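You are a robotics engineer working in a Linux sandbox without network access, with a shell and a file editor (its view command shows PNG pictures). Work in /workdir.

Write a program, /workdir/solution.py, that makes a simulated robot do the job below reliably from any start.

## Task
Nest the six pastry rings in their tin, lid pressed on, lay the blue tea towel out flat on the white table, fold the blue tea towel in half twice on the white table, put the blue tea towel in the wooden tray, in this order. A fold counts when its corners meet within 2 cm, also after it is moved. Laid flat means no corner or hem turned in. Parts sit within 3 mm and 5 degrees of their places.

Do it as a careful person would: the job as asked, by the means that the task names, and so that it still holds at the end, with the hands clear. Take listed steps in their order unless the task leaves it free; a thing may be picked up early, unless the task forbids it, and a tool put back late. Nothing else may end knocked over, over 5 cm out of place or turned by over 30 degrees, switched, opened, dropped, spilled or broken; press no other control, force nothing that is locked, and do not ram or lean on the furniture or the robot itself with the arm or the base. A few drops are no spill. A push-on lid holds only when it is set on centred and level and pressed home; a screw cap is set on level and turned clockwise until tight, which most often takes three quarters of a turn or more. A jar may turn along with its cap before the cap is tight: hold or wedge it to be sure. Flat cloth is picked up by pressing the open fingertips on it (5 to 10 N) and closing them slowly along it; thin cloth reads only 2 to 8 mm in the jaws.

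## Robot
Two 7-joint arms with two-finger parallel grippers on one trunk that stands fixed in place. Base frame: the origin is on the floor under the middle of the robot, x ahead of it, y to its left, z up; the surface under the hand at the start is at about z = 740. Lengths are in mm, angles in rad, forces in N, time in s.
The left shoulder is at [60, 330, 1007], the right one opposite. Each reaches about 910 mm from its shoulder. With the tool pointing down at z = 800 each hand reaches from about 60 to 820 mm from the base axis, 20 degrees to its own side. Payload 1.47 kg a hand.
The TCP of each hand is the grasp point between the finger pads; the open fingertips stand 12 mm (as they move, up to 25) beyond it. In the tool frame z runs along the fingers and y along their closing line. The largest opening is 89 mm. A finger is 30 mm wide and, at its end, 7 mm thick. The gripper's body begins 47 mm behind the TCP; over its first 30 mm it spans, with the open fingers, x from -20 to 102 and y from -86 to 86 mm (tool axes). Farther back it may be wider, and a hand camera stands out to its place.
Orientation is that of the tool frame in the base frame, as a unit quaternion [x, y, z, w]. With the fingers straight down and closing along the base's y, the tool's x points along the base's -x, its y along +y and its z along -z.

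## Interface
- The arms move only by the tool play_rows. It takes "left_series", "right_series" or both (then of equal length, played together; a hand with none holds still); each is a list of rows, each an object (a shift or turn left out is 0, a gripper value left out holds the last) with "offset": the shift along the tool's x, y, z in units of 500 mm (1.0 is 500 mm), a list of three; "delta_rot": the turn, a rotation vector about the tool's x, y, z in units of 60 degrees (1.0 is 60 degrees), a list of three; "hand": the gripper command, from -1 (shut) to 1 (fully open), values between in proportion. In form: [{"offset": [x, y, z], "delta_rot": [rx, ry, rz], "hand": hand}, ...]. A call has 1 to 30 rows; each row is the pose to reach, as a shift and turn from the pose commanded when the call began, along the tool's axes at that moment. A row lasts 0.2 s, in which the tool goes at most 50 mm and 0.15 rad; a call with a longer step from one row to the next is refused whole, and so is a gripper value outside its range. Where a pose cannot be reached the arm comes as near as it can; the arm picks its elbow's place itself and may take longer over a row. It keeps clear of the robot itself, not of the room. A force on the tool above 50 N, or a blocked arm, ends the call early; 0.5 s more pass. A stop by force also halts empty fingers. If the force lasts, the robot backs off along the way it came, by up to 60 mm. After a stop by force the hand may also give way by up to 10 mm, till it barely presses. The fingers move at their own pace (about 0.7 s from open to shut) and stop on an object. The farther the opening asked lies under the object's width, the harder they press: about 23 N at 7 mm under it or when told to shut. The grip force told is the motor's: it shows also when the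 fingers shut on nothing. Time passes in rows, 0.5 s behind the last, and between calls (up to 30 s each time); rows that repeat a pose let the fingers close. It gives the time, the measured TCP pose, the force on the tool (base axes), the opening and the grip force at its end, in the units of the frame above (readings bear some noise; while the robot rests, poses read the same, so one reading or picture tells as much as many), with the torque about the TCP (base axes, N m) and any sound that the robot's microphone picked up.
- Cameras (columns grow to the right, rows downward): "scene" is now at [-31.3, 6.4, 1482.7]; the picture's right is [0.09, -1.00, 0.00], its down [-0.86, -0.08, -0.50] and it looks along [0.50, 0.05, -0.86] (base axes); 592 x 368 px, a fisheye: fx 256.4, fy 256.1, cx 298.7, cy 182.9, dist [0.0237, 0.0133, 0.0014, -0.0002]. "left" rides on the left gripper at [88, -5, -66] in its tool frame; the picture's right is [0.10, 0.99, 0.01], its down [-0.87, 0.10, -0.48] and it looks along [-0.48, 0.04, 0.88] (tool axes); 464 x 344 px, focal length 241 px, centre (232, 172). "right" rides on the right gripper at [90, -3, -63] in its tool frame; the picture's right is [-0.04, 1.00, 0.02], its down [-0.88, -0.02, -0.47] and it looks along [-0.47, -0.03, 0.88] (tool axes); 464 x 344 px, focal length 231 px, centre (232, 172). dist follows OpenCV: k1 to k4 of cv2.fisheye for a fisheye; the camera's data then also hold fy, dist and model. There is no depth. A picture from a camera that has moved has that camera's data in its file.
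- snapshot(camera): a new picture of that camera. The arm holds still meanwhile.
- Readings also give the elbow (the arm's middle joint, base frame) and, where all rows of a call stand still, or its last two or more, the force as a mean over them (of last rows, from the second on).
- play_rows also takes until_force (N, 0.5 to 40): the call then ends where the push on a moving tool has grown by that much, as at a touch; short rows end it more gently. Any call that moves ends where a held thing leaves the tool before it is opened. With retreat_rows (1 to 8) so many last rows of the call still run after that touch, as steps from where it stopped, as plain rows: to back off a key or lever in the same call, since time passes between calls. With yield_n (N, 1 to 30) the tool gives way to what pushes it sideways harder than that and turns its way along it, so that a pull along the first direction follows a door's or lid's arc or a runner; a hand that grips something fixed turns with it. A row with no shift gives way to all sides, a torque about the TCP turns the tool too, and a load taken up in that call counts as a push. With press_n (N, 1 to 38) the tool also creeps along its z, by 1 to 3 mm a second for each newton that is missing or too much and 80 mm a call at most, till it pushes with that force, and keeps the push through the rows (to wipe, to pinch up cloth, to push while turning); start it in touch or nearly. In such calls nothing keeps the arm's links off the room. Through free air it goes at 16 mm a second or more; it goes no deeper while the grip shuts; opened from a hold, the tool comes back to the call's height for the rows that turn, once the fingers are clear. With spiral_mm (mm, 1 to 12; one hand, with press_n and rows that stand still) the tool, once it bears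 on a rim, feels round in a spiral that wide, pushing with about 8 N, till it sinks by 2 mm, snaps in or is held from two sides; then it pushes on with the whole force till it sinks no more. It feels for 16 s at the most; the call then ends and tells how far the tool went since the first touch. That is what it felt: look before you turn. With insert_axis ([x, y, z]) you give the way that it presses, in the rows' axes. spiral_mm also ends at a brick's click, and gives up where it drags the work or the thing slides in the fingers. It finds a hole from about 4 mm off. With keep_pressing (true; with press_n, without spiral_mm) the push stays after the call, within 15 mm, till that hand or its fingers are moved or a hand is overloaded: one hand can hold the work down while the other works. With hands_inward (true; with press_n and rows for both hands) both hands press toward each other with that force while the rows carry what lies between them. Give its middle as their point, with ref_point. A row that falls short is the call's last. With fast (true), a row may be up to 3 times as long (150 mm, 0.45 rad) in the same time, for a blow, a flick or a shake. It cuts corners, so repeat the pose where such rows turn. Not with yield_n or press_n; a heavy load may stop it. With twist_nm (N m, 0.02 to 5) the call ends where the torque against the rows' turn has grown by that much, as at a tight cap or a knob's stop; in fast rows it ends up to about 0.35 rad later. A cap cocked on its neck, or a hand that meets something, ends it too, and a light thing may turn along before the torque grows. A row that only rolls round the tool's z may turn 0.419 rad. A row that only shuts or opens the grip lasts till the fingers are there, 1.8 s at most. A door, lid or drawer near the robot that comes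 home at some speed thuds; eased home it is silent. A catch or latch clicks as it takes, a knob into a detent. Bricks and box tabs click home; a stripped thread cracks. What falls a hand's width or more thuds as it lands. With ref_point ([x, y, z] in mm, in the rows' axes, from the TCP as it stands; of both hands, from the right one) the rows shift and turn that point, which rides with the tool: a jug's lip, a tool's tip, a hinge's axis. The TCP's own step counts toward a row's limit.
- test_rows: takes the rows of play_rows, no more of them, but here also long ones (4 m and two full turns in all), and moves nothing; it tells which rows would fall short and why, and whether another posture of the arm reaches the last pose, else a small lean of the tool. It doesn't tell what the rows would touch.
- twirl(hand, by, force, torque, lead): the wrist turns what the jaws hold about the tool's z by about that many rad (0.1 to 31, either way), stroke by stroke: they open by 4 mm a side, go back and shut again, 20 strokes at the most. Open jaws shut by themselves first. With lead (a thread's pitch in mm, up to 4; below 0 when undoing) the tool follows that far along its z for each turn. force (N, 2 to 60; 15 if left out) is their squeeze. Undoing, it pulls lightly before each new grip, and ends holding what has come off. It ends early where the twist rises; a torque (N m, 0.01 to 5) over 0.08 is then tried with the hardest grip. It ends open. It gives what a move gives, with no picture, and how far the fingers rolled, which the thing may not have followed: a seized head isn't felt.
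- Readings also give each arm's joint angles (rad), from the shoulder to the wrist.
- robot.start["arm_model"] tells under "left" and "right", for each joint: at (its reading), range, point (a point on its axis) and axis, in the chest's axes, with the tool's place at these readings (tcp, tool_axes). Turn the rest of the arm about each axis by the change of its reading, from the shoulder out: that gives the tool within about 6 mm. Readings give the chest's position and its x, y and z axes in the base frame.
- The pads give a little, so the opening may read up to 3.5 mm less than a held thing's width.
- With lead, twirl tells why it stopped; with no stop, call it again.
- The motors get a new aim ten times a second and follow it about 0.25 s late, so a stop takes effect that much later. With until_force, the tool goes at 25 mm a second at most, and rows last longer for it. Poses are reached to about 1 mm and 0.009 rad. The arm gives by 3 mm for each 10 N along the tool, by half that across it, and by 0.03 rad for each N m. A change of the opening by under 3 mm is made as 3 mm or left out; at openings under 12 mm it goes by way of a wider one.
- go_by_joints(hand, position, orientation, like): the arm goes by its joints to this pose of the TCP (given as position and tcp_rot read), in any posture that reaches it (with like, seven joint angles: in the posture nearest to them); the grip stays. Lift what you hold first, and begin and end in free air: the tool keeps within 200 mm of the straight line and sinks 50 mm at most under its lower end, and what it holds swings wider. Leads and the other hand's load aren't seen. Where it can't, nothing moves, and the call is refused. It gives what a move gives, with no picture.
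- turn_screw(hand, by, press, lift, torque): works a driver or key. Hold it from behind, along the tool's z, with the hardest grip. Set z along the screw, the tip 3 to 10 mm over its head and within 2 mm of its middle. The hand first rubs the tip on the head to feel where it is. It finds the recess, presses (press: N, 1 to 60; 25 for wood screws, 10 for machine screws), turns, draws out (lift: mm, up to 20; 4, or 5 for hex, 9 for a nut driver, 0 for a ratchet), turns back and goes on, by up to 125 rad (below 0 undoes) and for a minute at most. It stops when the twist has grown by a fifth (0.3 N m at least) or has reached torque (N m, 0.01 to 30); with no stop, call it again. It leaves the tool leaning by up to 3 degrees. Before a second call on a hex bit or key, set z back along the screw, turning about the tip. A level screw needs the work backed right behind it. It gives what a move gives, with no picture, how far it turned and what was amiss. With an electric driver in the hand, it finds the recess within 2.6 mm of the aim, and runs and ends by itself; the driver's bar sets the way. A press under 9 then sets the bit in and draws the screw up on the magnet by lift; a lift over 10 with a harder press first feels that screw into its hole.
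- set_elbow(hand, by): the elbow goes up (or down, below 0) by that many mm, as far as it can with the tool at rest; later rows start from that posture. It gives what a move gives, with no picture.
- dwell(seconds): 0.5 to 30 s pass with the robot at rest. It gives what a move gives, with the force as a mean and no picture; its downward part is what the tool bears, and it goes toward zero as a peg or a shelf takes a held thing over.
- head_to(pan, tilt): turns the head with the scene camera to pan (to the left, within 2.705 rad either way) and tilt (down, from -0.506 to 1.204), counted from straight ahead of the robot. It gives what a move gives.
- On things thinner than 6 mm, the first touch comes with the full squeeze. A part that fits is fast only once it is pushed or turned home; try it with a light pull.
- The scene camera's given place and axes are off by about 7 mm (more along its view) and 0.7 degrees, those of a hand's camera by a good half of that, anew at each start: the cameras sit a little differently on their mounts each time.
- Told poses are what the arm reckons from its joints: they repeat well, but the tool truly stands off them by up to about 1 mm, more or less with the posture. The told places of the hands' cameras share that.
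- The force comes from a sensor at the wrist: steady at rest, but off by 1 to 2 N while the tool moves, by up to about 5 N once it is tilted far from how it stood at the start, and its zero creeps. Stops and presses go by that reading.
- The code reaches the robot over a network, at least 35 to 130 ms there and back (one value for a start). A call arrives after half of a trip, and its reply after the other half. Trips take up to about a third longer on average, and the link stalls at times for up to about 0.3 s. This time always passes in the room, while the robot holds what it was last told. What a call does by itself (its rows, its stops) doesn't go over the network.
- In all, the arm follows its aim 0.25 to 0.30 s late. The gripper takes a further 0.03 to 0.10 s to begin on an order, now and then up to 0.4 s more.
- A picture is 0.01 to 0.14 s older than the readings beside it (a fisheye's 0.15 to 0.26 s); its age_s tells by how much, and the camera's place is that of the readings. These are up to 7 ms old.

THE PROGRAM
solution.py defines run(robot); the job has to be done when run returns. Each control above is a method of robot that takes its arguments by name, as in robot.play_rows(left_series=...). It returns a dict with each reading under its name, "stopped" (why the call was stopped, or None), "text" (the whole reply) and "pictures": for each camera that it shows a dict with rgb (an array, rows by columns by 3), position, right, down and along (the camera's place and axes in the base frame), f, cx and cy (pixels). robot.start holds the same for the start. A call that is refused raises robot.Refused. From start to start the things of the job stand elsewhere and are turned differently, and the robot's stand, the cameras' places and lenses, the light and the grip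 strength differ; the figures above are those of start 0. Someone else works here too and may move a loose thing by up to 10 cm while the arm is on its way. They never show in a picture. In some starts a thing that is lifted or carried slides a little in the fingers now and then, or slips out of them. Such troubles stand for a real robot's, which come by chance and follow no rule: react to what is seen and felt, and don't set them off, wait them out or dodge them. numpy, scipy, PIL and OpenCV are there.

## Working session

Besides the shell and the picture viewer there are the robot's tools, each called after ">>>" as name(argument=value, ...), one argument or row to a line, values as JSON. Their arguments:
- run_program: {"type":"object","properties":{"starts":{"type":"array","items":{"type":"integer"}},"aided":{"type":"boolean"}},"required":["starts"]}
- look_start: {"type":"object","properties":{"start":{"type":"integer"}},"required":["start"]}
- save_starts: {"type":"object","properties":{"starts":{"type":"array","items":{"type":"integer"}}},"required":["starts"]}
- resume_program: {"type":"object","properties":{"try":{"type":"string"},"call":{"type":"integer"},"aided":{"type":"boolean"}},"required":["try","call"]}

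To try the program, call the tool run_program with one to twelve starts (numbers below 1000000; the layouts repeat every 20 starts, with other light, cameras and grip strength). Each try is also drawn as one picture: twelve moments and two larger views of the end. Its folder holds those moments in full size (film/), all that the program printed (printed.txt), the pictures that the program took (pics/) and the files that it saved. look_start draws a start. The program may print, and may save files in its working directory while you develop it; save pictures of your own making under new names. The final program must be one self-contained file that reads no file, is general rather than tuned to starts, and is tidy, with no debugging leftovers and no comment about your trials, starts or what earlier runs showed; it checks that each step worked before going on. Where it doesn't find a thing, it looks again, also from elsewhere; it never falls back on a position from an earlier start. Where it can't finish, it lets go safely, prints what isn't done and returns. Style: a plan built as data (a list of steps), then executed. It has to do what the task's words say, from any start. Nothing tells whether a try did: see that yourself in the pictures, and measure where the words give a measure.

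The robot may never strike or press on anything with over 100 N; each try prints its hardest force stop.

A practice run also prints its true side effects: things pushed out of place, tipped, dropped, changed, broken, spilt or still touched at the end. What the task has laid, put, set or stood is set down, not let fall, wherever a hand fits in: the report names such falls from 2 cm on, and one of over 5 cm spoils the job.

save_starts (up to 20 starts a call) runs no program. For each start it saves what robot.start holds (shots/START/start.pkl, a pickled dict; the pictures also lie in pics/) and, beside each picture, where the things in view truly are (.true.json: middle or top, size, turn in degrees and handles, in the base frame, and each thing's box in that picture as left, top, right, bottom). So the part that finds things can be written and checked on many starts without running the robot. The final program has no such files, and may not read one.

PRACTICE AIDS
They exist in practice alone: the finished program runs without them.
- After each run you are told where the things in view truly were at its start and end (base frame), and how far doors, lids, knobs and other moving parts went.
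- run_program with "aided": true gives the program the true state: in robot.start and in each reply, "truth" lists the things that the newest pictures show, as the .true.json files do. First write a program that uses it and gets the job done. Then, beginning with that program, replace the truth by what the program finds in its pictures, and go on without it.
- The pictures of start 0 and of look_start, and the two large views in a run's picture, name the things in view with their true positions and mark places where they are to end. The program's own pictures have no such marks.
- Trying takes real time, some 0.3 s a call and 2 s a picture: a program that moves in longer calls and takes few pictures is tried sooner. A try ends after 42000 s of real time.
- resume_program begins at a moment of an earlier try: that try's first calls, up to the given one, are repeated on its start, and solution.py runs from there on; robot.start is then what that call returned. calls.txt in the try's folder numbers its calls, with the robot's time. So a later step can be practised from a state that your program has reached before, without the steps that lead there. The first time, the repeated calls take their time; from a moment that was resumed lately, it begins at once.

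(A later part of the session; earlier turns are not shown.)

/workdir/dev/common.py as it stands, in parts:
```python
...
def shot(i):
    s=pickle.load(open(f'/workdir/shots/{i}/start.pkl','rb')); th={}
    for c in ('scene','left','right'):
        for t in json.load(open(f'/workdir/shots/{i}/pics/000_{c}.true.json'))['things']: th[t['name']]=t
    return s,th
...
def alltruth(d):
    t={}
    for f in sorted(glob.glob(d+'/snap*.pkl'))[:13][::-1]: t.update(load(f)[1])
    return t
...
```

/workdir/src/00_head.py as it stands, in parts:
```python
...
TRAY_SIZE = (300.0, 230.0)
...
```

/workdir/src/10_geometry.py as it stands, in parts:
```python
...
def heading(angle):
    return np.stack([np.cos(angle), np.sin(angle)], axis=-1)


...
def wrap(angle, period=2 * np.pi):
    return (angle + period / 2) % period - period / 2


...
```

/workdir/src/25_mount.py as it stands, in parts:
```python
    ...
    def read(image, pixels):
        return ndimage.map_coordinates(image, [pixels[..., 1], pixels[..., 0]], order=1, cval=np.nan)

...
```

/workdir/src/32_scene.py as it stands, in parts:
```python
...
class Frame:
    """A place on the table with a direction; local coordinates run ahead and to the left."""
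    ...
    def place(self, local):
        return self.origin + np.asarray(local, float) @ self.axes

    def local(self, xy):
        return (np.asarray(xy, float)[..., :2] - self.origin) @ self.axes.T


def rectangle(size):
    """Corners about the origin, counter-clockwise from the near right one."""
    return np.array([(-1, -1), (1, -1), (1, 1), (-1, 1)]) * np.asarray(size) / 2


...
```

```bash
cd /workdir && cat dev/x_base.py dev/common.py dev/top.py; ls runs | tail -40; cat runs/049_start18/printed.txt; nproc; free -g
```

```text
# ---- experiment helpers (never in the final program)
import time, pickle
LOG=open('log.txt','w')
def log(*a): print(*a,file=LOG,flush=True)
def r1(a): return np.round(np.asarray(a,float),1).tolist()
TRUTH={}
_call=Rig.call
STATE=dict(n=0,calls=0,tag='')
def call(self,control,**kw):
    t=time.time(); r=_call(self,control,**kw); STATE['calls']+=1
    for th in (r.get('truth') or []): TRUTH[th['name']]=th
    if control=='snapshot':
        STATE['n']+=1
        pickle.dump(dict(pic=r['pictures'][kw['camera']],truth=r.get('truth'),mount=self.mount.get(kw['camera']),white=self.white.get(kw['camera']),now={k:v for k,v in self.now.items() if k not in('pictures','truth')}),open('snap_%03d_%s_%s.pkl'%(STATE['n'],kw['camera'],STATE['tag']),'wb'))
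        log('  #%d snap %d %s'%(STATE['calls'],STATE['n'],kw['camera']))
    elif 'left_position' in r:
        hs=[h for h in HANDS if h+'_series' in kw or kw.get('hand')==h]
        log('  #%d'%STATE['calls'],control[:4],len(kw.get(hs[0]+'_series',[])) if hs else '',{k:v for k,v in kw.items() if 'series' not in k and k not in('like','orientation')} or '','t=%.0f real %.1f'%(r['time'],time.time()-t),(r['stopped'] or '')[-110:-40],'REACH '+r['text'][max(0,r['text'].find('out of reach')-40):][:230] if 'out of reach' in r['text'] else '','HEARD '+r['text'].split('heard')[1][:20] if 'heard' in r['text'] else '',*[(h[0],r1(r[h+'_position']),r[h+'_contact_force'],r[h+'_gripper_width']) for h in hs])
    return r
Rig.call=call
def snap(g,cam,tag=''):
    STATE['tag']=tag; v=g.look(cam); STATE['tag']=''; return v
def towel(tag=''):
    t=TRUTH['blue tea towel']; c=np.array(t['own_corners'])
    log('TOWEL',tag,c.astype(int).tolist(),'open',t['lies_open'],'top',t['top_z'],'sides',[int(distance(c[i],c[(i+1)%4])) for i in range(4)],{k:v for k,v in t.items() if k not in('name','centre','corners','own_corners','lies_open','top_z','box')})
    return c
def begin(robot):
    for th in (robot.start.get('truth') or []): TRUTH[th['name']]=th
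    return Rig(robot)
_paths=Rig.paths
def paths(self,goals,step,hold=0):
    P=_paths(self,goals,step,hold); n=len(next(iter(P.values())))
    Q={h:P.get(h,[self.aim[h]]*n) for h in HANDS}
    c=min(clearance(a,b) for a,b in zip(Q['left'],Q['right'])); sl=min(arm_slack(h,t) for h in P for t in P[h])
    if c<25 or sl<-6: log('  ! clearance %.0f slack %.0f'%(c,sl))
    return P
Rig.paths=paths
import sys,glob,pickle,json,time
for _f in sorted(glob.glob('/workdir/src/*.py')): exec(compile(open(_f).read(),_f,'exec'))
def shot(i):
    s=pickle.load(open(f'/workdir/shots/{i}/start.pkl','rb')); th={}
    for c in ('scene','left','right'):
        for t in json.load(open(f'/workdir/shots/{i}/pics/000_{c}.true.json'))['things']: th[t['name']]=t
    return s,th
def load(f):
    d=pickle.load(open(f,'rb')); return d['pic'],{t['name']:t for t in d['truth'] or []},d['now']
def show(ims,cols,out='/workdir/view/a.png',sc=1,labels=None,flip=True):
    o=[]
    for k,im in enumerate(ims):
        im=np.clip(im,0,255).astype(np.uint8)
        if im.ndim==2: im=np.dstack([im]*3)
        if flip: im=im[::-1,::-1]
        im=cv2.resize(np.ascontiguousarray(im[:,:,::-1]),None,fx=sc,fy=sc,interpolation=cv2.INTER_AREA if sc<1 else cv2.INTER_CUBIC)
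        if labels is not None: cv2.putText(im,str(labels[k]),(4,14),0,0.45,(0,255,255),1)
        o.append(im)
    H=max(i.shape[0] for i in o);W=max(i.shape[1] for i in o)
    o=[cv2.copyMakeBorder(i,0,H-i.shape[0],0,W-i.shape[1],0) for i in o]
    while len(o)%cols: o.append(np.zeros_like(o[0]))
    cv2.imwrite(out,np.vstack([np.hstack(o[j:j+cols]) for j in range(0,len(o),cols)]))
def alltruth(d):
    t={}
    for f in sorted(glob.glob(d+'/snap*.pkl'))[:13][::-1]: t.update(load(f)[1])
    return t
def mk(f):
    d=pickle.load(open(f,'rb')); n=d['now']; cam=f.split('snap_')[1].split('_')[1]; v=View(d['pic'],d.get('mount')); v.white=d.get('white')
    if cam!='scene': v.hide_gripper(np.array(n[cam+'_position']),Rotation.from_quat(n[cam+'_tcp_rot']).as_matrix(),n[cam+'_gripper_width'],1.5 if d.get('mount') is not None else 6)
    return v,{t['name']:t for t in d['truth'] or []},n
exec(open('/workdir/dev/common.py').read())
# usage: top.py Z cx cy half cell cols pkls
Z,cx,cy,half,cell,cols=map(float,sys.argv[1:7]); ims=[]
for f in sys.argv[7:]:
    d=pickle.load(open(f,'rb')); v=View(d['pic'],d.get('mount')); G=Grid.around((cx,cy),half,cell)
    im,seen=v.sample(at(G.xy,Z)); im=np.clip(im*1.4*seen[...,None],0,255).astype(np.uint8).copy()
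    for t in d['truth'] or []:
        if 'towel' in t['name']:
            for c in t['own_corners']:
                i=G.index(v.on_plane(v.project(np.array(c)),Z)); cv2.circle(im,(int(i[1]),int(i[0])),2,(255,0,0),-1)
    ims.append(im)
show(ims,int(cols),labels=[f.split('snap_')[1] for f in sys.argv[7:]])
029_start17
029_start5
029_start6
029_start8
030_start1
030_start11
030_start13
030_start17
031_start0
032_start1
032_start10
032_start12
032_start18
032_start4
032_start8
033_start10
033_start12
033_start18
033_start2
034_start10
035_start10
036_start0
036_start12
036_start18
036_start3
036_start5
036_start7
037_start18
038_start18
039_start18
040_start18
041_start18
042_start18
043_start18
044_start18
045_start18
046_start0
047_start18
048_start18
049_start18
slid 337 [[-21, 156, -1], [-15, -170, -11], [-14, -181, -7], [-19, 147, -3]] [50.2, 50.2]
[[-24.0, -181.0], [210.0, -173.0], [209.0, 153.0], [-24.0, 161.0]]
clasped 322 [[-7, 143, 40], [-18, -162, -16], [-17, -175, -12], [-12, 139, 29]] [50.2, 3.3]
hung 345 [[131, -86, 371], [129, -101, 44], [132, -97, 26], [130, -91, 360]] [3.3, 2.6]
trailed 288 [[325, -86, 160], [96, -99, 10], [81, -94, 5], [324, -90, 149]] [3.3, 2.6]
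  seen [[90.6, 69.3], [85.1, -102.4]]
near 93 [[123, -77, 87], [97, -100, 10], [82, -94, 5], [127, -81, 75]] [3.3, 2.6]
  seen [[84.4, 119.7], [103.0, -176.8]]
down 56 [[101, -77, 55], [97, -99, 10], [82, -94, 5], [106, -82, 43]] [3.3, 2.6]
released 21 [[79, -88, 9], [96, -101, 5], [81, -94, 2], [85, -91, 9]] [70.0, 70.0]
Sheet(corners=array([[349.6297244 , -88.88039896],
       [521.89464219, -75.36996559],
       [509.45695692, 161.38396052],
       [341.07401403, 150.87352737]]), flaw=10.53647564200811)
2
               total        used        free      shared  buff/cache   available
Mem:               3           0           3           0           0           3
Swap:              0           0           0
```

```bash
cd /workdir && for s in 0 12 18 3 5 7; do echo == $s; sed -n '/^STATE/,$p' runs/036_start$s/log.txt | grep -E "^(STEP|STUCK|< (stretch|take_next|take_corners|hanging|open_out|fit_sheet))" | sed -E 's/\(\., //; s/ -> None//; s/ +/ /g; s/, /,/g; /^< (hanging|take_next)/s/TOWEL.*//' | cut -c1-150; done
```

```text
== 0
STEP lay the towel out flat call 150 min 4
< hanging_length left) -> 445.00 
< stretch 600) -> 469.94 (2.50,2.90)
< take_next_corner right) -> True 
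< stretch 345.00) -> 256.89 (2.50,2.50)
< stretch 345.00) -> 246.48 (2.50,2.50)
STUCK an arm did not get to its place
STEP lay the towel out flat call 199 min 11
< hanging_length left) -> 463.00 
< stretch 600) -> 445.25 (6.50,3.20)
< take_next_corner right) -> True 
< stretch 345.00) -> 219.26 (6.50,2.50)
< stretch 345.00) -> 217.83 (4.00,2.50)
STUCK an arm did not get to its place
STEP lay the towel out flat call 247 min 19
< hanging_length left) -> 463.00 
< stretch 600) -> 438.85 (2.50,3.20)
STUCK an arm did not get to its place
== 12
STEP lay the towel out flat call 163 min 4
< hanging_length left) -> 472.00 
< stretch 600) -> 490.42 (2.00,2.30)
< take_next_corner right) -> True 
< stretch 345.00) -> 263.25 (2.00,2.60)
< stretch 345.00) -> 279.38 (1.70,2.60)
< open_out (.) TOWEL [[487,-38,770],[438,-304,749],[618,-383,747],[662,-52,747]] open 0.56
< take_corners array(597,2),1) -> True TOWEL [[494,-37,770],[439,-299,749],[613,-374,747],[629,-72,765]] open 0.53
STUCK the towel did not come taut
STEP lay the towel out flat call 222 min 13
< hanging_length left) -> 409.00 
< stretch 600) -> 387.05 (2.60,2.60)
< take_next_corner right) -> False 
STUCK an arm did not get to its place
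STEP lay the towel out flat call 256 min 19
< hanging_length left) -> 382.00 
< stretch 600) -> 367.96 (2.60,3.30)
STUCK an arm did not get to its place
== 18
STEP lay the towel out flat call 153 min 4
< hanging_length left) -> 451.00 
< stretch 600) -> 444.50 (2.30,3.30)
< take_next_corner right) -> True 
< stretch 345.00) -> 291.16 (2.30,2.30)
< open_out (.) TOWEL [[359,167,741],[387,-130,739],[580,-181,737],[563,151,737]] open 0.56
< take_corners array(602,2),1) -> True TOWEL [[361,167,741],[394,-130,739],[548,-153,754],[538,125,755]] open 0.54
< stretch 345.00) -> 278.84 (2.30,2.00)
< fit_sheet (array(804,2),0.09) -> Sheet([[321,-148],[786,-114],[765,209],[294,185]] sides[466,324,472,334] flaw10.5) TOWEL [[293,180,737],[322,-149,7
STEP fold the towel in half call 215 min 12
< fit_sheet (array(805,2),0.09) -> Sheet([[321,-147],[787,-114],[765,209],[295,185]] sides[466,325,471,333] flaw10.1) TOWEL [[293,180,737],[322,-149,7
< fit_sheet (array(575,2),0.09) -> Sheet([[368,-159],[601,-133],[571,192],[337,180]] sides[234,326,234,341] flaw9.2) TOWEL [[341,177,744],[369,-151,73
STEP fold the towel in half again call 230 min 14
< fit_sheet (array(575,2),0.09) -> Sheet([[367,-159],[599,-133],[572,192],[337,180]] sides[233,326,234,341] flaw10.1) TOWEL [[341,177,744],[369,-151,7
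< fit_sheet (array(412,2),0.09) -> Sheet([[365,-111],[531,-83],[508,140],[274,117]] sides[167,224,235,246] flaw73.7) TOWEL [[360,138,737],[346,119,737
STUCK the towel does not lie squarely folded
< fit_sheet (array(412,2),0.09) -> Sheet([[363,-112],[529,-82],[507,139],[279,118]] sides[168,223,229,246] flaw70.1) TOWEL [[360,138,737],[346,119,737
STUCK the towel does not lie squarely folded
< fit_sheet (array(411,2),0.09) -> Sheet([[360,-111],[525,-85],[503,140],[275,118]] sides[166,227,229,244] flaw73.3) TOWEL [[360,138,737],[346,119,737
STUCK the towel does not lie flat
STEP lay the towel out flat call 252 min 16
< hanging_length left) -> 469.00 
< stretch 600) -> 428.35 (2.30,2.60)
< take_next_corner right) -> False 
< hanging_length right) -> 460.00 
< stretch 600) -> 463.78 (2.30,2.60)
< take_next_corner left) -> False 
< hanging_length left) -> 520.00 
< stretch 600) -> 488.98 (2.30,2.30)
< take_next_corner right) -> True 
< stretch 345.00) -> 216.69 (2.60,2.00)
< stretch 345.00) -> 202.29 (2.30,2.00)
STUCK an arm did not get to its place
== 3
STEP lay the towel out flat call 186 min 5
< hanging_length left) -> 451.00 
< stretch 600) -> 470.71 (3.20,2.30)
< take_next_corner right) -> False 
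< hanging_length right) -> 511.00 
< stretch 600) -> 521.94 (3.20,2.00)
< take_next_corner left) -> True 
< stretch 345.00) -> 213.54 (2.90,2.00)
< stretch 345.00) -> 208.68 (2.90,2.00)
STUCK an arm did not get to its place
STEP lay the towel out flat call 257 min 16
< hanging_length left) -> 538.00 
< stretch 600) -> 503.66 (2.30,2.30)
< take_next_corner right) -> True 
< stretch 345.00) -> 250.65 (2.30,2.00)
< stretch 345.00) -> 204.72 (2.30,2.00)
STUCK an arm did not get to its place
== 5
STEP lay the towel out flat call 184 min 4
< hanging_length left) -> 415.00 
STUCK an arm did not get to its place
STEP lay the towel out flat call 201 min 6
< hanging_length left) -> 412.00 
STUCK an arm did not get to its place
STEP lay the towel out flat call 217 min 8
< hanging_length left) -> 424.00 
STUCK an arm did not get to its place
STEP lay the towel out flat call 233 min 10
< hanging_length left) -> 433.00 
STUCK an arm did not get to its place
STEP lay the towel out flat call 249 min 12
< hanging_length left) -> 547.00 
< stretch 600) -> 472.57 (4.40,2.30)
STUCK an arm did not get to its place
STEP lay the towel out flat call 283 min 16
< hanging_length left) -> 574.00 
< stretch 600) -> 526.04 (6.50,2.30)
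< take_next_corner right) -> True 
< stretch 345.00) -> 248.12 (6.00,2.90)
< stretch 345.00) -> 259.26 (3.60,2.90)
STUCK an arm did not get to its place
== 7
STEP lay the towel out flat call 130 min 3
< hanging_length left) -> 445.00 
< stretch 600) -> 459.79 (1.60,2.80)
< take_next_corner right) -> True 
< stretch 345.00) -> 281.68 (1.60,2.50)
< open_out (.) TOWEL [[448,118,741],[489,-138,740],[676,-205,738],[674,125,738]] open 0.57
< take_corners array(613,2),1) -> True TOWEL [[453,118,741],[494,-137,740],[674,-189,744],[647,99,754]] open 0.54
STUCK the towel did not come taut
STEP lay the towel out flat call 185 min 10
< hanging_length left) -> 334.00 
< stretch 600) -> 312.50 (3.10,2.80)
< take_next_corner right) -> False 
< hanging_length right) -> 313.00 
< stretch 600) -> 302.67 (3.10,2.80)
< take_next_corner left) -> False 
< hanging_length left) -> 358.00 
< stretch 600) -> 371.03 (1.90,2.80)
< take_next_corner right) -> False 
< hanging_length right) -> 541.00 
< stretch 600) -> 523.01 (1.60,4.00)
< take_next_corner left) -> True 
< stretch 345.00) -> 248.55 (2.50,3.70)
< stretch 345.00) -> 286.63 (2.50,3.70)
< open_out (.) TOWEL [[654,154,738],[633,-50,739],[479,-155,745],[433,141,746]] open 0.43
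< take_corners array(539,2),1) -> False TOWEL [[654,154,738],[633,-50,739],[479,-155,745],[433,141,746]] open 0.43
STUCK the towel's far corners do not lie open
```

```bash
cd /workdir && cat dev/lay.py | head -30; grep -h '^STATE' runs/0*/log.txt | wc -l; python3 - <<'E'
import glob,re,numpy as np
exec(open('/workdir/dev/common.py').read())
s,th=shot(0)
for k,t in th.items(): print(k,{a:b for a,b in t.items() if a not in('name','box')})
E
```

```text
exec(open('/workdir/dev/common.py').read())
for i in range(20):
    s,t=shot(i); T=t['white table']; a=np.radians(T['yaw']+90); n=heading(a); l=heading(a+np.pi/2); f=np.array(T['top'][:2])@n-337.5
    R=[np.array(t[k]['centre'][:2]) for k in t if 'pastry' in k or 'lid' in k]; r=[t[k]['size'][0]/2 for k in t if 'pastry' in k or 'lid' in k]
    R2=R+[np.array(t['ring tin']['centre'][:2])]; r2=r+[35]
    gap=min(distance(R2[p],R2[q])-r2[p]-r2[q] for p in range(len(R2)) for q in range(p))
    tr=t.get('wooden tray'); 
    print(i,len(R),'front %.0f yaw %.0f depth %.0f..%.0f y %.0f..%.0f gap %.0f farL %.0f tin d%.0f y%.0f'%(f,np.degrees(a),min(p@n-f for p in R),max(p@n-f for p in R),min(p[1] for p in R),max(p[1] for p in R),gap,max(distance(p,SHOULDER['left']) for p in R),R2[-1]@n-f,R2[-1]@l), 'tray d%.0f y%.0f yaw%.0f R%.0f'%(np.array(tr['centre'][:2])@n-f,np.array(tr['centre'][:2])@l,wrap(tr['yaw']-T['yaw'],180),distance(tr['centre'][:2],SHOULDER['right'])) if tr else '', [k for k in t if not any(w in k for w in('ring','lid','towel','table','tray','shirt'))])
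27
smallest pastry ring {'centre': [458.0, 148.0, 755.0], 'size': [21.0, 21.0, 30.0], 'yaw': -138.0, 'tilt': 0, 'foot_top_z': [740.0, 770.0]}
very small pastry ring {'centre': [397.0, -103.0, 755.0], 'size': [29.0, 29.0, 30.0], 'yaw': -126.0, 'tilt': 0, 'foot_top_z': [740.0, 770.0]}
small pastry ring {'centre': [386.0, 46.0, 755.0], 'size': [36.0, 36.0, 30.0], 'yaw': -3.0, 'tilt': 0, 'foot_top_z': [740.0, 770.0]}
medium pastry ring {'centre': [412.0, 328.0, 755.0], 'size': [44.0, 44.0, 30.0], 'yaw': 118.0, 'tilt': 0, 'foot_top_z': [740.0, 770.0]}
large pastry ring {'centre': [631.0, 111.0, 755.0], 'size': [51.0, 51.0, 30.0], 'yaw': 9.0, 'tilt': 0, 'foot_top_z': [740.0, 770.0]}
largest pastry ring {'centre': [502.0, -196.0, 755.0], 'size': [59.0, 59.0, 30.0], 'yaw': -89.0, 'tilt': 0, 'foot_top_z': [740.0, 770.0]}
tin lid {'centre': [428.0, 243.0, 754.0], 'size': [76.0, 76.0, 28.0], 'yaw': -159.0, 'tilt': 0, 'foot_top_z': [740.0, 768.0]}
blue tea towel {'centre': [645.0, -49.0, 764.0], 'corners': [[529.0, -144.0, 756.0], [677.0, -131.0, 744.0], [737.0, 48.0, 757.0], [599.0, 39.0, 764.0]], 'top_z': 822.0, 'own_corners': [[736.0, 48.0, 741.0], [753.0, -44.0, 741.0], [528.0, -127.0, 741.0], [679.0, -43.0, 780.0]], 'lies_open': 0.19}
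white table {'top': [662.0, 359.0, 740.0], 'size': [1650.0, 675.0], 'yaw': -84.0}
linen tray {'top': [658.0, -350.0, 746.0], 'size': [214.0, 284.0], 'yaw': -75.0}
ring tin {'centre': [581.0, 253.0, 759.0], 'size': [70.0, 70.0, 38.0], 'yaw': -68.0, 'tilt': 0, 'foot_top_z': [740.0, 778.0]}
wooden tray {'centre': [658.0, -350.0, 755.0], 'size': [230.0, 300.0, 30.0], 'yaw': -75.0, 'tilt': 0, 'foot_top_z': [740.0, 770.0]}
green t-shirt {'centre': [535.0, 528.0, 768.0], 'corners': [[444.0, 433.0, 744.0], [603.0, 429.0, 757.0], [598.0, 630.0, 755.0], [496.0, 619.0, 783.0]], 'top_z': 820.0, 'own_corners': [[592.0, 475.0, 742.0], [501.0, 503.0, 741.0], [592.0, 593.0, 741.0], [580.0, 549.0, 777.0]], 'lies_open': 0.22, 'neck': [569.0, 556.0, 769.0]}
```

```bash
cd /workdir && cat dev/z8.py | head -40; for d in runs/02[89]* runs/03[026]*; do grep -h '^< note' $d/log.txt | tail -1 | sed -E "s/.*None \(/$(basename $d) /; s/, \(Part.*//"; done | sort -t t -k3 -n | awk '!s[substr($1,5)]++'
```

```text
def gaps(c): return [int(distance(c[i],c[j])) for i in range(4) for j in range(i)]
def exp(b,w):
    rig,hands,lane=b.rig,w.hands,w.lane
    def rep(tag,cams=('right',)):
        vs=[snap(rig,cam,tag) for cam in cams]; c=towel(tag+' call %d'%STATE['calls']); print(tag,max(gaps(c)),np.c_[lane.local(c),c[:,2]-b.z].round().astype(int).tolist(),[rig.opening(h) for h in HANDS]); return vs
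    c=w.sheet(1).corners
    edge=Frame(c[3],bearing(c[2]-c[3])); width=distance(c[2],c[3])
    swing=wrap(edge.yaw-np.pi/2-lane.yaw); turns=(2.5,0.5)
    tips={'left':Tip(c[2],unit((-1,-1)@edge.axes),1.57),'right':Tip(c[3],unit((1,-1)@edge.axes),1.57)}
    depth=lane.local(c)[:,0].mean()
    hands.carry(together(*[w.abreast(depth,150,290,turns,swing=part*swing) for part in (0.5,1)]),step=45)
    hands.carry({h:hands.spot(h,tips[h].place,100) for h in HANDS})
    hands.lift=3
    for h,t in list(zip(HANDS,turns))[::-1]: hands.scoop({h:tips[h]},{h:lane.yaw+swing+SIDE[h]*t*np.pi/2},W[h],rise=RISE)
    rep('scooped',HANDS)
    ins={h:(W[h]-6)*0.707 for h in HANDS}
    span=width-sum(ins.values())
    held=partial(w.abreast,span=span,turns=(3,1),tilts=(0.25,0.25))
    hands.carry(together(held(depth,200,swing=swing),*[held(depth,325,swing=p*swing) for p in (1,.8,.6,.4,.2,0)]),step=25)
    rep('hung',('scene',))
    if np.sort(np.array(TRUTH['blue tea towel']['own_corners'])[:,2])[2]<b.z+280: return
    hands.carry(together(held(-45,325),held(-45,240),held(40,215),held(290,125)),step=25)
    def lower(vs):
        border=w.border(vs,lane.place((100,0)),220)
        t={h:farthest_tip(border,(-1,SIDE[h]*0.6)@lane.axes) for h in HANDS}; print('  seen',[r1(lane.local(x.place)) for x in t.values()])
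        return t
    lower(rep('trailed',HANDS))
    def line():
        tc=np.array(TRUTH['blue tea towel']['own_corners']); low=tc[np.argsort(tc[:,2])[:2]].mean(0)[:2]
        return Frame(low+width/2*lane.axes[1],lane.yaw)
    def st(f,ahead,h,lean,tu=turns): return {hd:hands.spot(hd,f.place((ahead+ins[hd],SIDE[hd]*(width/2-ins[hd]))),h,f.yaw+SIDE[hd]*t*np.pi/2,(lean,-SIDE[hd]*0.25)@f.axes) for hd,t in zip(HANDS,tu)}
    f=line(); hands.carry(together(st(f,110,110,0,(3,1)),st(f,60,85,0.1),st(f,20,50,0.2)),step=15,hold=1)
    lower(rep('near',HANDS)); f=line()
    hands.carry(st(f,0,20,0.3),step=10,hold=1); rep('down')
    hands.release(HANDS,30); rig.shift(HANDS,z=35,opening=70); hands.carry(st(f,20,130,0))
    rep('released',HANDS)
    print(w.sheet(2))
036_start0 740.34, Frame([352.0, 0.0] 5.8), Frame([653.9, -344.3] 14.4)
028_start1 748.04, Frame([210.0, 0.0] -3.7), Frame([428.4, -373.9] -6.6)
028_start3 735.34, Frame([296.0, 0.0] 4.8), Frame([576.5, -460.3] 5.0)
029_start5 737.14, Frame([372.0, 0.0] -4.5), Frame([580.4, -473.8] -1.7)
029_start6 739.34, Frame([320.0, 0.0] 3.0), Frame([559.6, -458.1] 6.6)
036_start7 737.94, Frame([366.0, 0.0] 4.8), Frame([561.1, -339.8] 8.9)
029_start8 734.74, Frame([222.0, 0.0] 0.0), Frame([443.3, -423.0] 3.7)
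029_start11 740.94, Frame([288.0, 0.0] 4.8), Frame([568.2, -372.0] 12.1)
036_start12 746.14, Frame([364.0, 0.0] -5.2), Frame([589.4, -512.0] -9.8)
029_start13 740.74, Frame([292.0, 0.0] -4.2), Frame([454.2, -378.6] 10.6)
029_start17 733.34, Frame([272.0, 0.0] -0.5), Frame([514.7, -354.7] 1.7)
036_start18 735.54, Frame([266.0, 0.0] 5.0), Frame([493.8, -319.0] 5.9)
```

```bash
cd /workdir && cat > dev/lay2.py <<'E'
exec(open('/workdir/dev/common.py').read())
L=[]
for i in range(20):
    s,t=shot(i); T=t['white table']; a=np.radians(T['yaw']+90); n=heading(a); f=np.array(T['top'][:2])@n-337.5
    tab=Frame(np.array([f/np.cos(a),0]),a); tr=t.get('wooden tray')
    if not tr: print(i,'no tray'); continue
    tray=Frame(np.array(tr['centre'][:2]),wrap(np.radians(tr['yaw']+90),np.pi)); tc=tab.local(tray.place(rectangle(TRAY_SIZE)))
    tin=tab.local(t['ring tin']['centre']); left=tin[1]-37; right=tc[:,1].max(); mid=max((left+right)/2,left-220)
    lane=Frame(tab.place((0,mid)),a); tw=t.get('blue tea towel'); sh=t.get('green t-shirt')
    L.append((i,lane.origin.round().tolist(),round(float(a),3),T['top'][2]))
    print(i,'lane0',lane.origin.astype(int),'yaw %.0f z%.0f w%.0f'%(np.degrees(a),T['top'][2],left-right),'tin',lane.local(t['ring tin']['centre']).astype(int),'trayNL',lane.local(tab.place(tc[3])).astype(int),'FL',lane.local(tab.place(tc[2])).astype(int),'towel',lane.local(tw['centre']).astype(int) if tw else '', 'shirt',lane.local(sh['corners']).min(0).astype(int) if sh else '')
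print(L)
E
python3 dev/lay2.py
```

```text
0 lane0 [363 -25] yaw 6 z740 w434 tin [245 253] trayNL [  93 -263] FL [ 389 -216] towel [277 -53] shirt [128 426]
1 lane0 [217 -20] yaw -4 z747 w439 tin [250 256] trayNL [  85 -219] FL [ 385 -229] towel [250  12] shirt [128 441]
2 lane0 [307 -36] yaw -4 z735 w444 tin [244 257] trayNL [  30 -249] FL [ 329 -223] towel [295   3] shirt [129 428]
3 lane0 [ 314 -110] yaw 5 z735 w471 tin [235 257] trayNL [  80 -251] FL [ 380 -256] towel [261  11] shirt [128 423]Traceback (most recent call last):
  File "/workdir/dev/lay2.py", line 4, in <module>
    s,t=shot(i); T=t['white table']; a=np.radians(T['yaw']+90); n=heading(a); f=np.array(T['top'][:2])@n-337.5
                   ~^^^^^^^^^^^^^^^
KeyError: 'white table'
```

```bash
cd /workdir && sed -i "s/s,t=shot(i); T=t\['white table'\];/s,t=shot(i); T=t.get('white table') or [v for k,v in t.items() if v.get('size',[0])[0]>1000][0];/" dev/lay2.py && python3 dev/lay2.py || python3 -c "
exec(open('/workdir/dev/common.py').read())
for i in range(20): print(i,[k for k in shot(i)[1] if 'ring' not in k])"
```

```text
0 lane0 [363 -25] yaw 6 z740 w434 tin [245 253] trayNL [  93 -263] FL [ 389 -216] towel [277 -53] shirt [128 426]
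1 lane0 [217 -20] yaw -4 z747 w439 tin [250 256] trayNL [  85 -219] FL [ 385 -229] towel [250  12] shirt [128 441]
2 lane0 [307 -36] yaw -4 z735 w444 tin [244 257] trayNL [  30 -249] FL [ 329 -223] towel [295   3] shirt [129 428]
3 lane0 [ 314 -110] yaw 5 z735 w471 tin [235 257] trayNL [  80 -251] FL [ 380 -256] towel [261  11] shirt [128 423]
0 ['tin lid', 'blue tea towel', 'white table', 'linen tray', 'wooden tray', 'green t-shirt']
1 ['tin lid', 'blue tea towel', 'white table', 'linen tray', 'wooden tray', 'green t-shirt']
2 ['tin lid', 'blue tea towel', 'white table', 'linen tray', 'green t-shirt', 'wooden tray']
3 ['tin lid', 'blue tea towel', 'white table', 'linen tray', 'green t-shirt', 'wooden tray']
4 ['tin lid', 'blue tea towel', 'linen tray', 'wooden tray']
5 ['tin lid', 'blue tea towel', 'white table', 'linen tray', 'green t-shirt']
6 ['tin lid', 'blue tea towel', 'white table', 'linen tray', 'wooden tray', 'green t-shirt']
7 ['tin lid', 'blue tea towel', 'white table', 'linen tray', 'green t-shirt', 'wooden tray']
8 ['tin lid', 'blue tea towel', 'white table', 'linen tray', 'green t-shirt', 'wooden tray']
9 ['tin lid', 'blue tea towel', 'white table', 'linen tray', 'green t-shirt', 'wooden tray']
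10 ['tin lid', 'blue tea towel', 'white table', 'linen tray', 'green t-shirt']
11 ['tin lid', 'blue tea towel', 'white table', 'linen tray', 'wooden tray', 'green t-shirt']
12 ['tin lid', 'blue tea towel', 'white table', 'linen tray', 'green t-shirt', 'wooden tray']
13 ['tin lid', 'blue tea towel', 'white table', 'linen tray', 'wooden tray', 'green t-shirt']
14 ['tin lid', 'blue tea towel', 'white table', 'linen tray', 'wooden tray', 'green t-shirt']
15 ['tin lid', 'blue tea towel', 'white table', 'linen tray', 'green t-shirt', 'wooden tray']
16 ['tin lid', 'blue tea towel', 'white table', 'linen tray', 'wooden tray', 'green t-shirt']
17 ['tin lid', 'blue tea towel', 'white table', 'linen tray', 'wooden tray', 'green t-shirt']
18 ['tin lid', 'blue tea towel', 'white table', 'linen tray', 'green t-shirt', 'wooden tray']
19 ['tin lid', 'blue tea towel', 'white table', 'linen tray', 'green t-shirt', 'wooden tray']Traceback (most recent call last):
  File "/workdir/dev/lay2.py", line 4, in <module>
    s,t=shot(i); T=t.get('white table') or [v for k,v in t.items() if v.get('size',[0])[0]>1000][0]; a=np.radians(T['yaw']+90); n=heading(a); f=np.array(T['top'][:2])@n-337.5
                                           ~~~~~~~~~~~~~~~~~~~~~~~~~~~~~~~~~~~~~~~~~~~~~~~~~~~~~^^^
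IndexError: list index out of range
```

```bash
cd /workdir && cat > dev/lay2.py <<'E'
exec(open('/workdir/dev/common.py').read())
L=[]
for i in range(20):
    s,t=shot(i)
    if 'white table' not in t or 'wooden tray' not in t:
        for d in glob.glob('runs/0[23]*_start%d'%i): t={**alltruth(d),**t}
    T=t['white table']; a=np.radians(T['yaw']+90); n=heading(a); f=np.array(T['top'][:2])@n-337.5
    tab=Frame(np.array([f/np.cos(a),0]),a); tr=t.get('wooden tray')
    if not tr: print(i,'no tray'); continue
    tray=Frame(np.array(tr['centre'][:2]),wrap(np.radians(tr['yaw']+90),np.pi)); tc=tab.local(tray.place(rectangle(TRAY_SIZE)))
    tin=tab.local(t['ring tin']['centre']); left=tin[1]-37; right=tc[:,1].max(); mid=max((left+right)/2,left-220)
    lane=Frame(tab.place((0,mid)),a); tw=t.get('blue tea towel'); sh=t.get('green t-shirt')
    L.append((i,lane.origin.round().tolist(),round(float(a),3),T['top'][2]))
    print(i,'lane0',lane.origin.astype(int),'yaw %.0f z%.0f w%.0f'%(np.degrees(a),T['top'][2],left-right),'tin',lane.local(t['ring tin']['centre']).astype(int),'trayNL',lane.local(tab.place(tc[3])).astype(int),'FL',lane.local(tab.place(tc[2])).astype(int),'towel',lane.local(tw['centre']).astype(int) if tw else '')
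open('dev/lanes.py','w').write('LANES=%r\n'%L)
E
python3 dev/lay2.py
```

```text
0 lane0 [363 -25] yaw 6 z740 w434 tin [245 253] trayNL [  93 -263] FL [ 389 -216] towel [277 -53]
1 lane0 [217 -20] yaw -4 z747 w439 tin [250 256] trayNL [  85 -219] FL [ 385 -229] towel [250  12]
2 lane0 [307 -36] yaw -4 z735 w444 tin [244 257] trayNL [  30 -249] FL [ 329 -223] towel [295   3]
3 lane0 [ 314 -110] yaw 5 z735 w471 tin [235 257] trayNL [  80 -251] FL [ 380 -256] towel [261  11]
4 lane0 [350  22] yaw 0 z747 w416 tin [237 244] trayNL [ 107 -244] FL [ 405 -207] towel [275 -35]
5 lane0 [ 372 -120] yaw -4 z737 w449 tin [247 256] trayNL [  77 -239] FL [ 377 -229] towel [233 -27]
6 lane0 [ 333 -122] yaw 3 z739 w446 tin [255 257] trayNL [  54 -247] FL [ 353 -226] towel [227  29]
7 lane0 [370  -6] yaw 4 z737 w439 tin [238 256] trayNL [  11 -240] FL [ 310 -219] towel [265 -38]
8 lane0 [228 -87] yaw 0 z734 w444 tin [250 257] trayNL [  56 -240] FL [ 356 -224] towel [270  20]
9 lane0 [250 -77] yaw -5 z736 w425 tin [226 249] trayNL [ 115 -212] FL [ 415 -222] towel [280 -34]
10 lane0 [ 273 -195] yaw -7 z739 w470 tin [247 257] trayNL [  40 -249] FL [ 339 -265] towel [289 -50]
11 lane0 [303 -74] yaw 5 z741 w385 tin [229 229] trayNL [  72 -229] FL [ 370 -192] towel [241 -32]
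12 lane0 [ 361 -146] yaw -5 z746 w428 tin [228 250] trayNL [ 119 -213] FL [ 418 -240] towel [284 -45]
13 lane0 [298 -23] yaw -4 z740 w403 tin [250 238] trayNL [  13 -269] FL [ 305 -201] towel [279 -46]
14 lane0 [ 325 -100] yaw -2 z743 w441 tin [250 257] trayNL [  94 -246] FL [ 393 -220] towel [306 -30]
15 lane0 [250 -19] yaw 5 z749 w397 tin [237 235] trayNL [ 108 -276] FL [ 398 -198] towel [289 -64]
16 lane0 [ 294 -120] yaw 4 z730 w440 tin [235 257] trayNL [  88 -236] FL [ 388 -220] towel [286 -33]
17 lane0 [282  -4] yaw 0 z733 w454 tin [228 257] trayNL [  83 -244] FL [ 383 -233] towel [295 -22]
18 lane0 [272   1] yaw 5 z736 w449 tin [230 257] trayNL [  43 -233] FL [ 343 -228] towel [237 -19]
19 lane0 [306 -85] yaw 2 z749 w430 tin [228 252] trayNL [  24 -215] FL [ 323 -235] towel [236 -33]
```

```bash
cd /workdir && grep -h -B3 "^STUCK an arm" runs/036_start{0,12,5}/log.txt | grep -v snap | cut -c1-330 | head -40
```

```text
right hand out of reach, approached as far as the arm can: row 2 (row 2: the arm is stretched; short by 24.0 mm and 0.0 rad)
right joints allow a turn about the tool's z of: [1.222, -4.887]
chest posit  ('r', [542.2, -125.7, 1275.5], [0.2, 0.3, -1.0], 2.5)
STUCK an arm did not get to its place
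--
right hand out of reach, approached as far as the arm can: row 1 (row 1: the arm is stretched; short by 5.0 mm and 0.0 rad)
right joints allow a turn about the tool's z of: [1.396, -4.887]
chest positi  ('r', [540.0, -110.8, 1270.7], [0.2, 0.3, -0.7], 2.5)
STUCK an arm did not get to its place
--
  #276 play 16  t=535 real 22.7  REACH bow: [239.9, -203.0, 1207.2]
right hand out of reach, approached as far as the arm can: row 14 (row 14: the arm would meet the other arm; short by 9.0 mm and 0.07 rad)
right joints allow a turn about the tool's z of: [0.0, -5.934]  ('r', [515.7, 115.9, 904.6], [0.3, -0.1, -0.3], 88.9)
STUCK an arm did not get to its place
--
left hand out of reach, approached as far as the arm can: row 4 (row 4: the arm is stretched; short by 22.0 mm and 0.0 rad)
right_position: [250.3, -480.1, 1080.5]
right_tcp_rot: [0.708, 0.707, 0.0, -  ('l', [698.9, -26.0, 963.3], [0.3, 0.1, -0.4], 2.6)
STUCK an arm did not get to its place
--
  #285 play 16  t=547 real 12.9  REACH elbow: [96.9, -94.1, 1185.0]
right hand out of reach, approached as far as the arm can: row 15 (row 15: the arm would meet the other arm; short by 13.0 mm and 0.105 rad)
right joints allow a turn about the tool's z of: [0.0, -5.23  ('r', [520.4, -73.2, 902.7], [-0.2, -0.5, -0.1], 88.8)
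STUCK an arm did not get to its place
--
  #197 play 25  t=309 real 6.8  REACH bow: [229.1, -291.1, 1249.0]
right hand out of reach, approached as far as the arm can: row 5 (row 5: joint 1 at its end (1 is at the shoulder); short by 23.0 mm and 0.052 rad)
right joints allow a turn about the tool's z of: [2.0  ('r', [508.0, -5.1, 1262.6], [0.3, -0.3, -0.6], 6.0)
STUCK an arm did not get to its place
--
  #213 play 26  t=347 real 4.7  REACH bow: [226.1, -293.2, 1250.9]
right hand out of reach, approached as far as the arm can: row 6 (row 6: joint 1 at its end (1 is at the shoulder); short by 18.0 mm and 0.052 rad)
right joints allow a turn about the tool's z of: [2.9  ('r', [508.3, -2.1, 1251.3], [0.5, 0.0, -1.1], 1.6)
STUCK an arm did not get to its place
--
  #229 play 25  t=387 real 5.5  REACH bow: [223.9, -294.0, 1253.0]
right hand out of reach, approached as far as the arm can: row 4 (row 4: joint 1 at its end (1 is at the shoulder); short by 8.0 mm and 0.017 rad)
right joints allow a turn about the tool's z of: [2.44  ('r', [506.6, -7.6, 1277.4], [0.8, 0.0, -0.7], 3.1)
STUCK an arm did not get to its place
--
```

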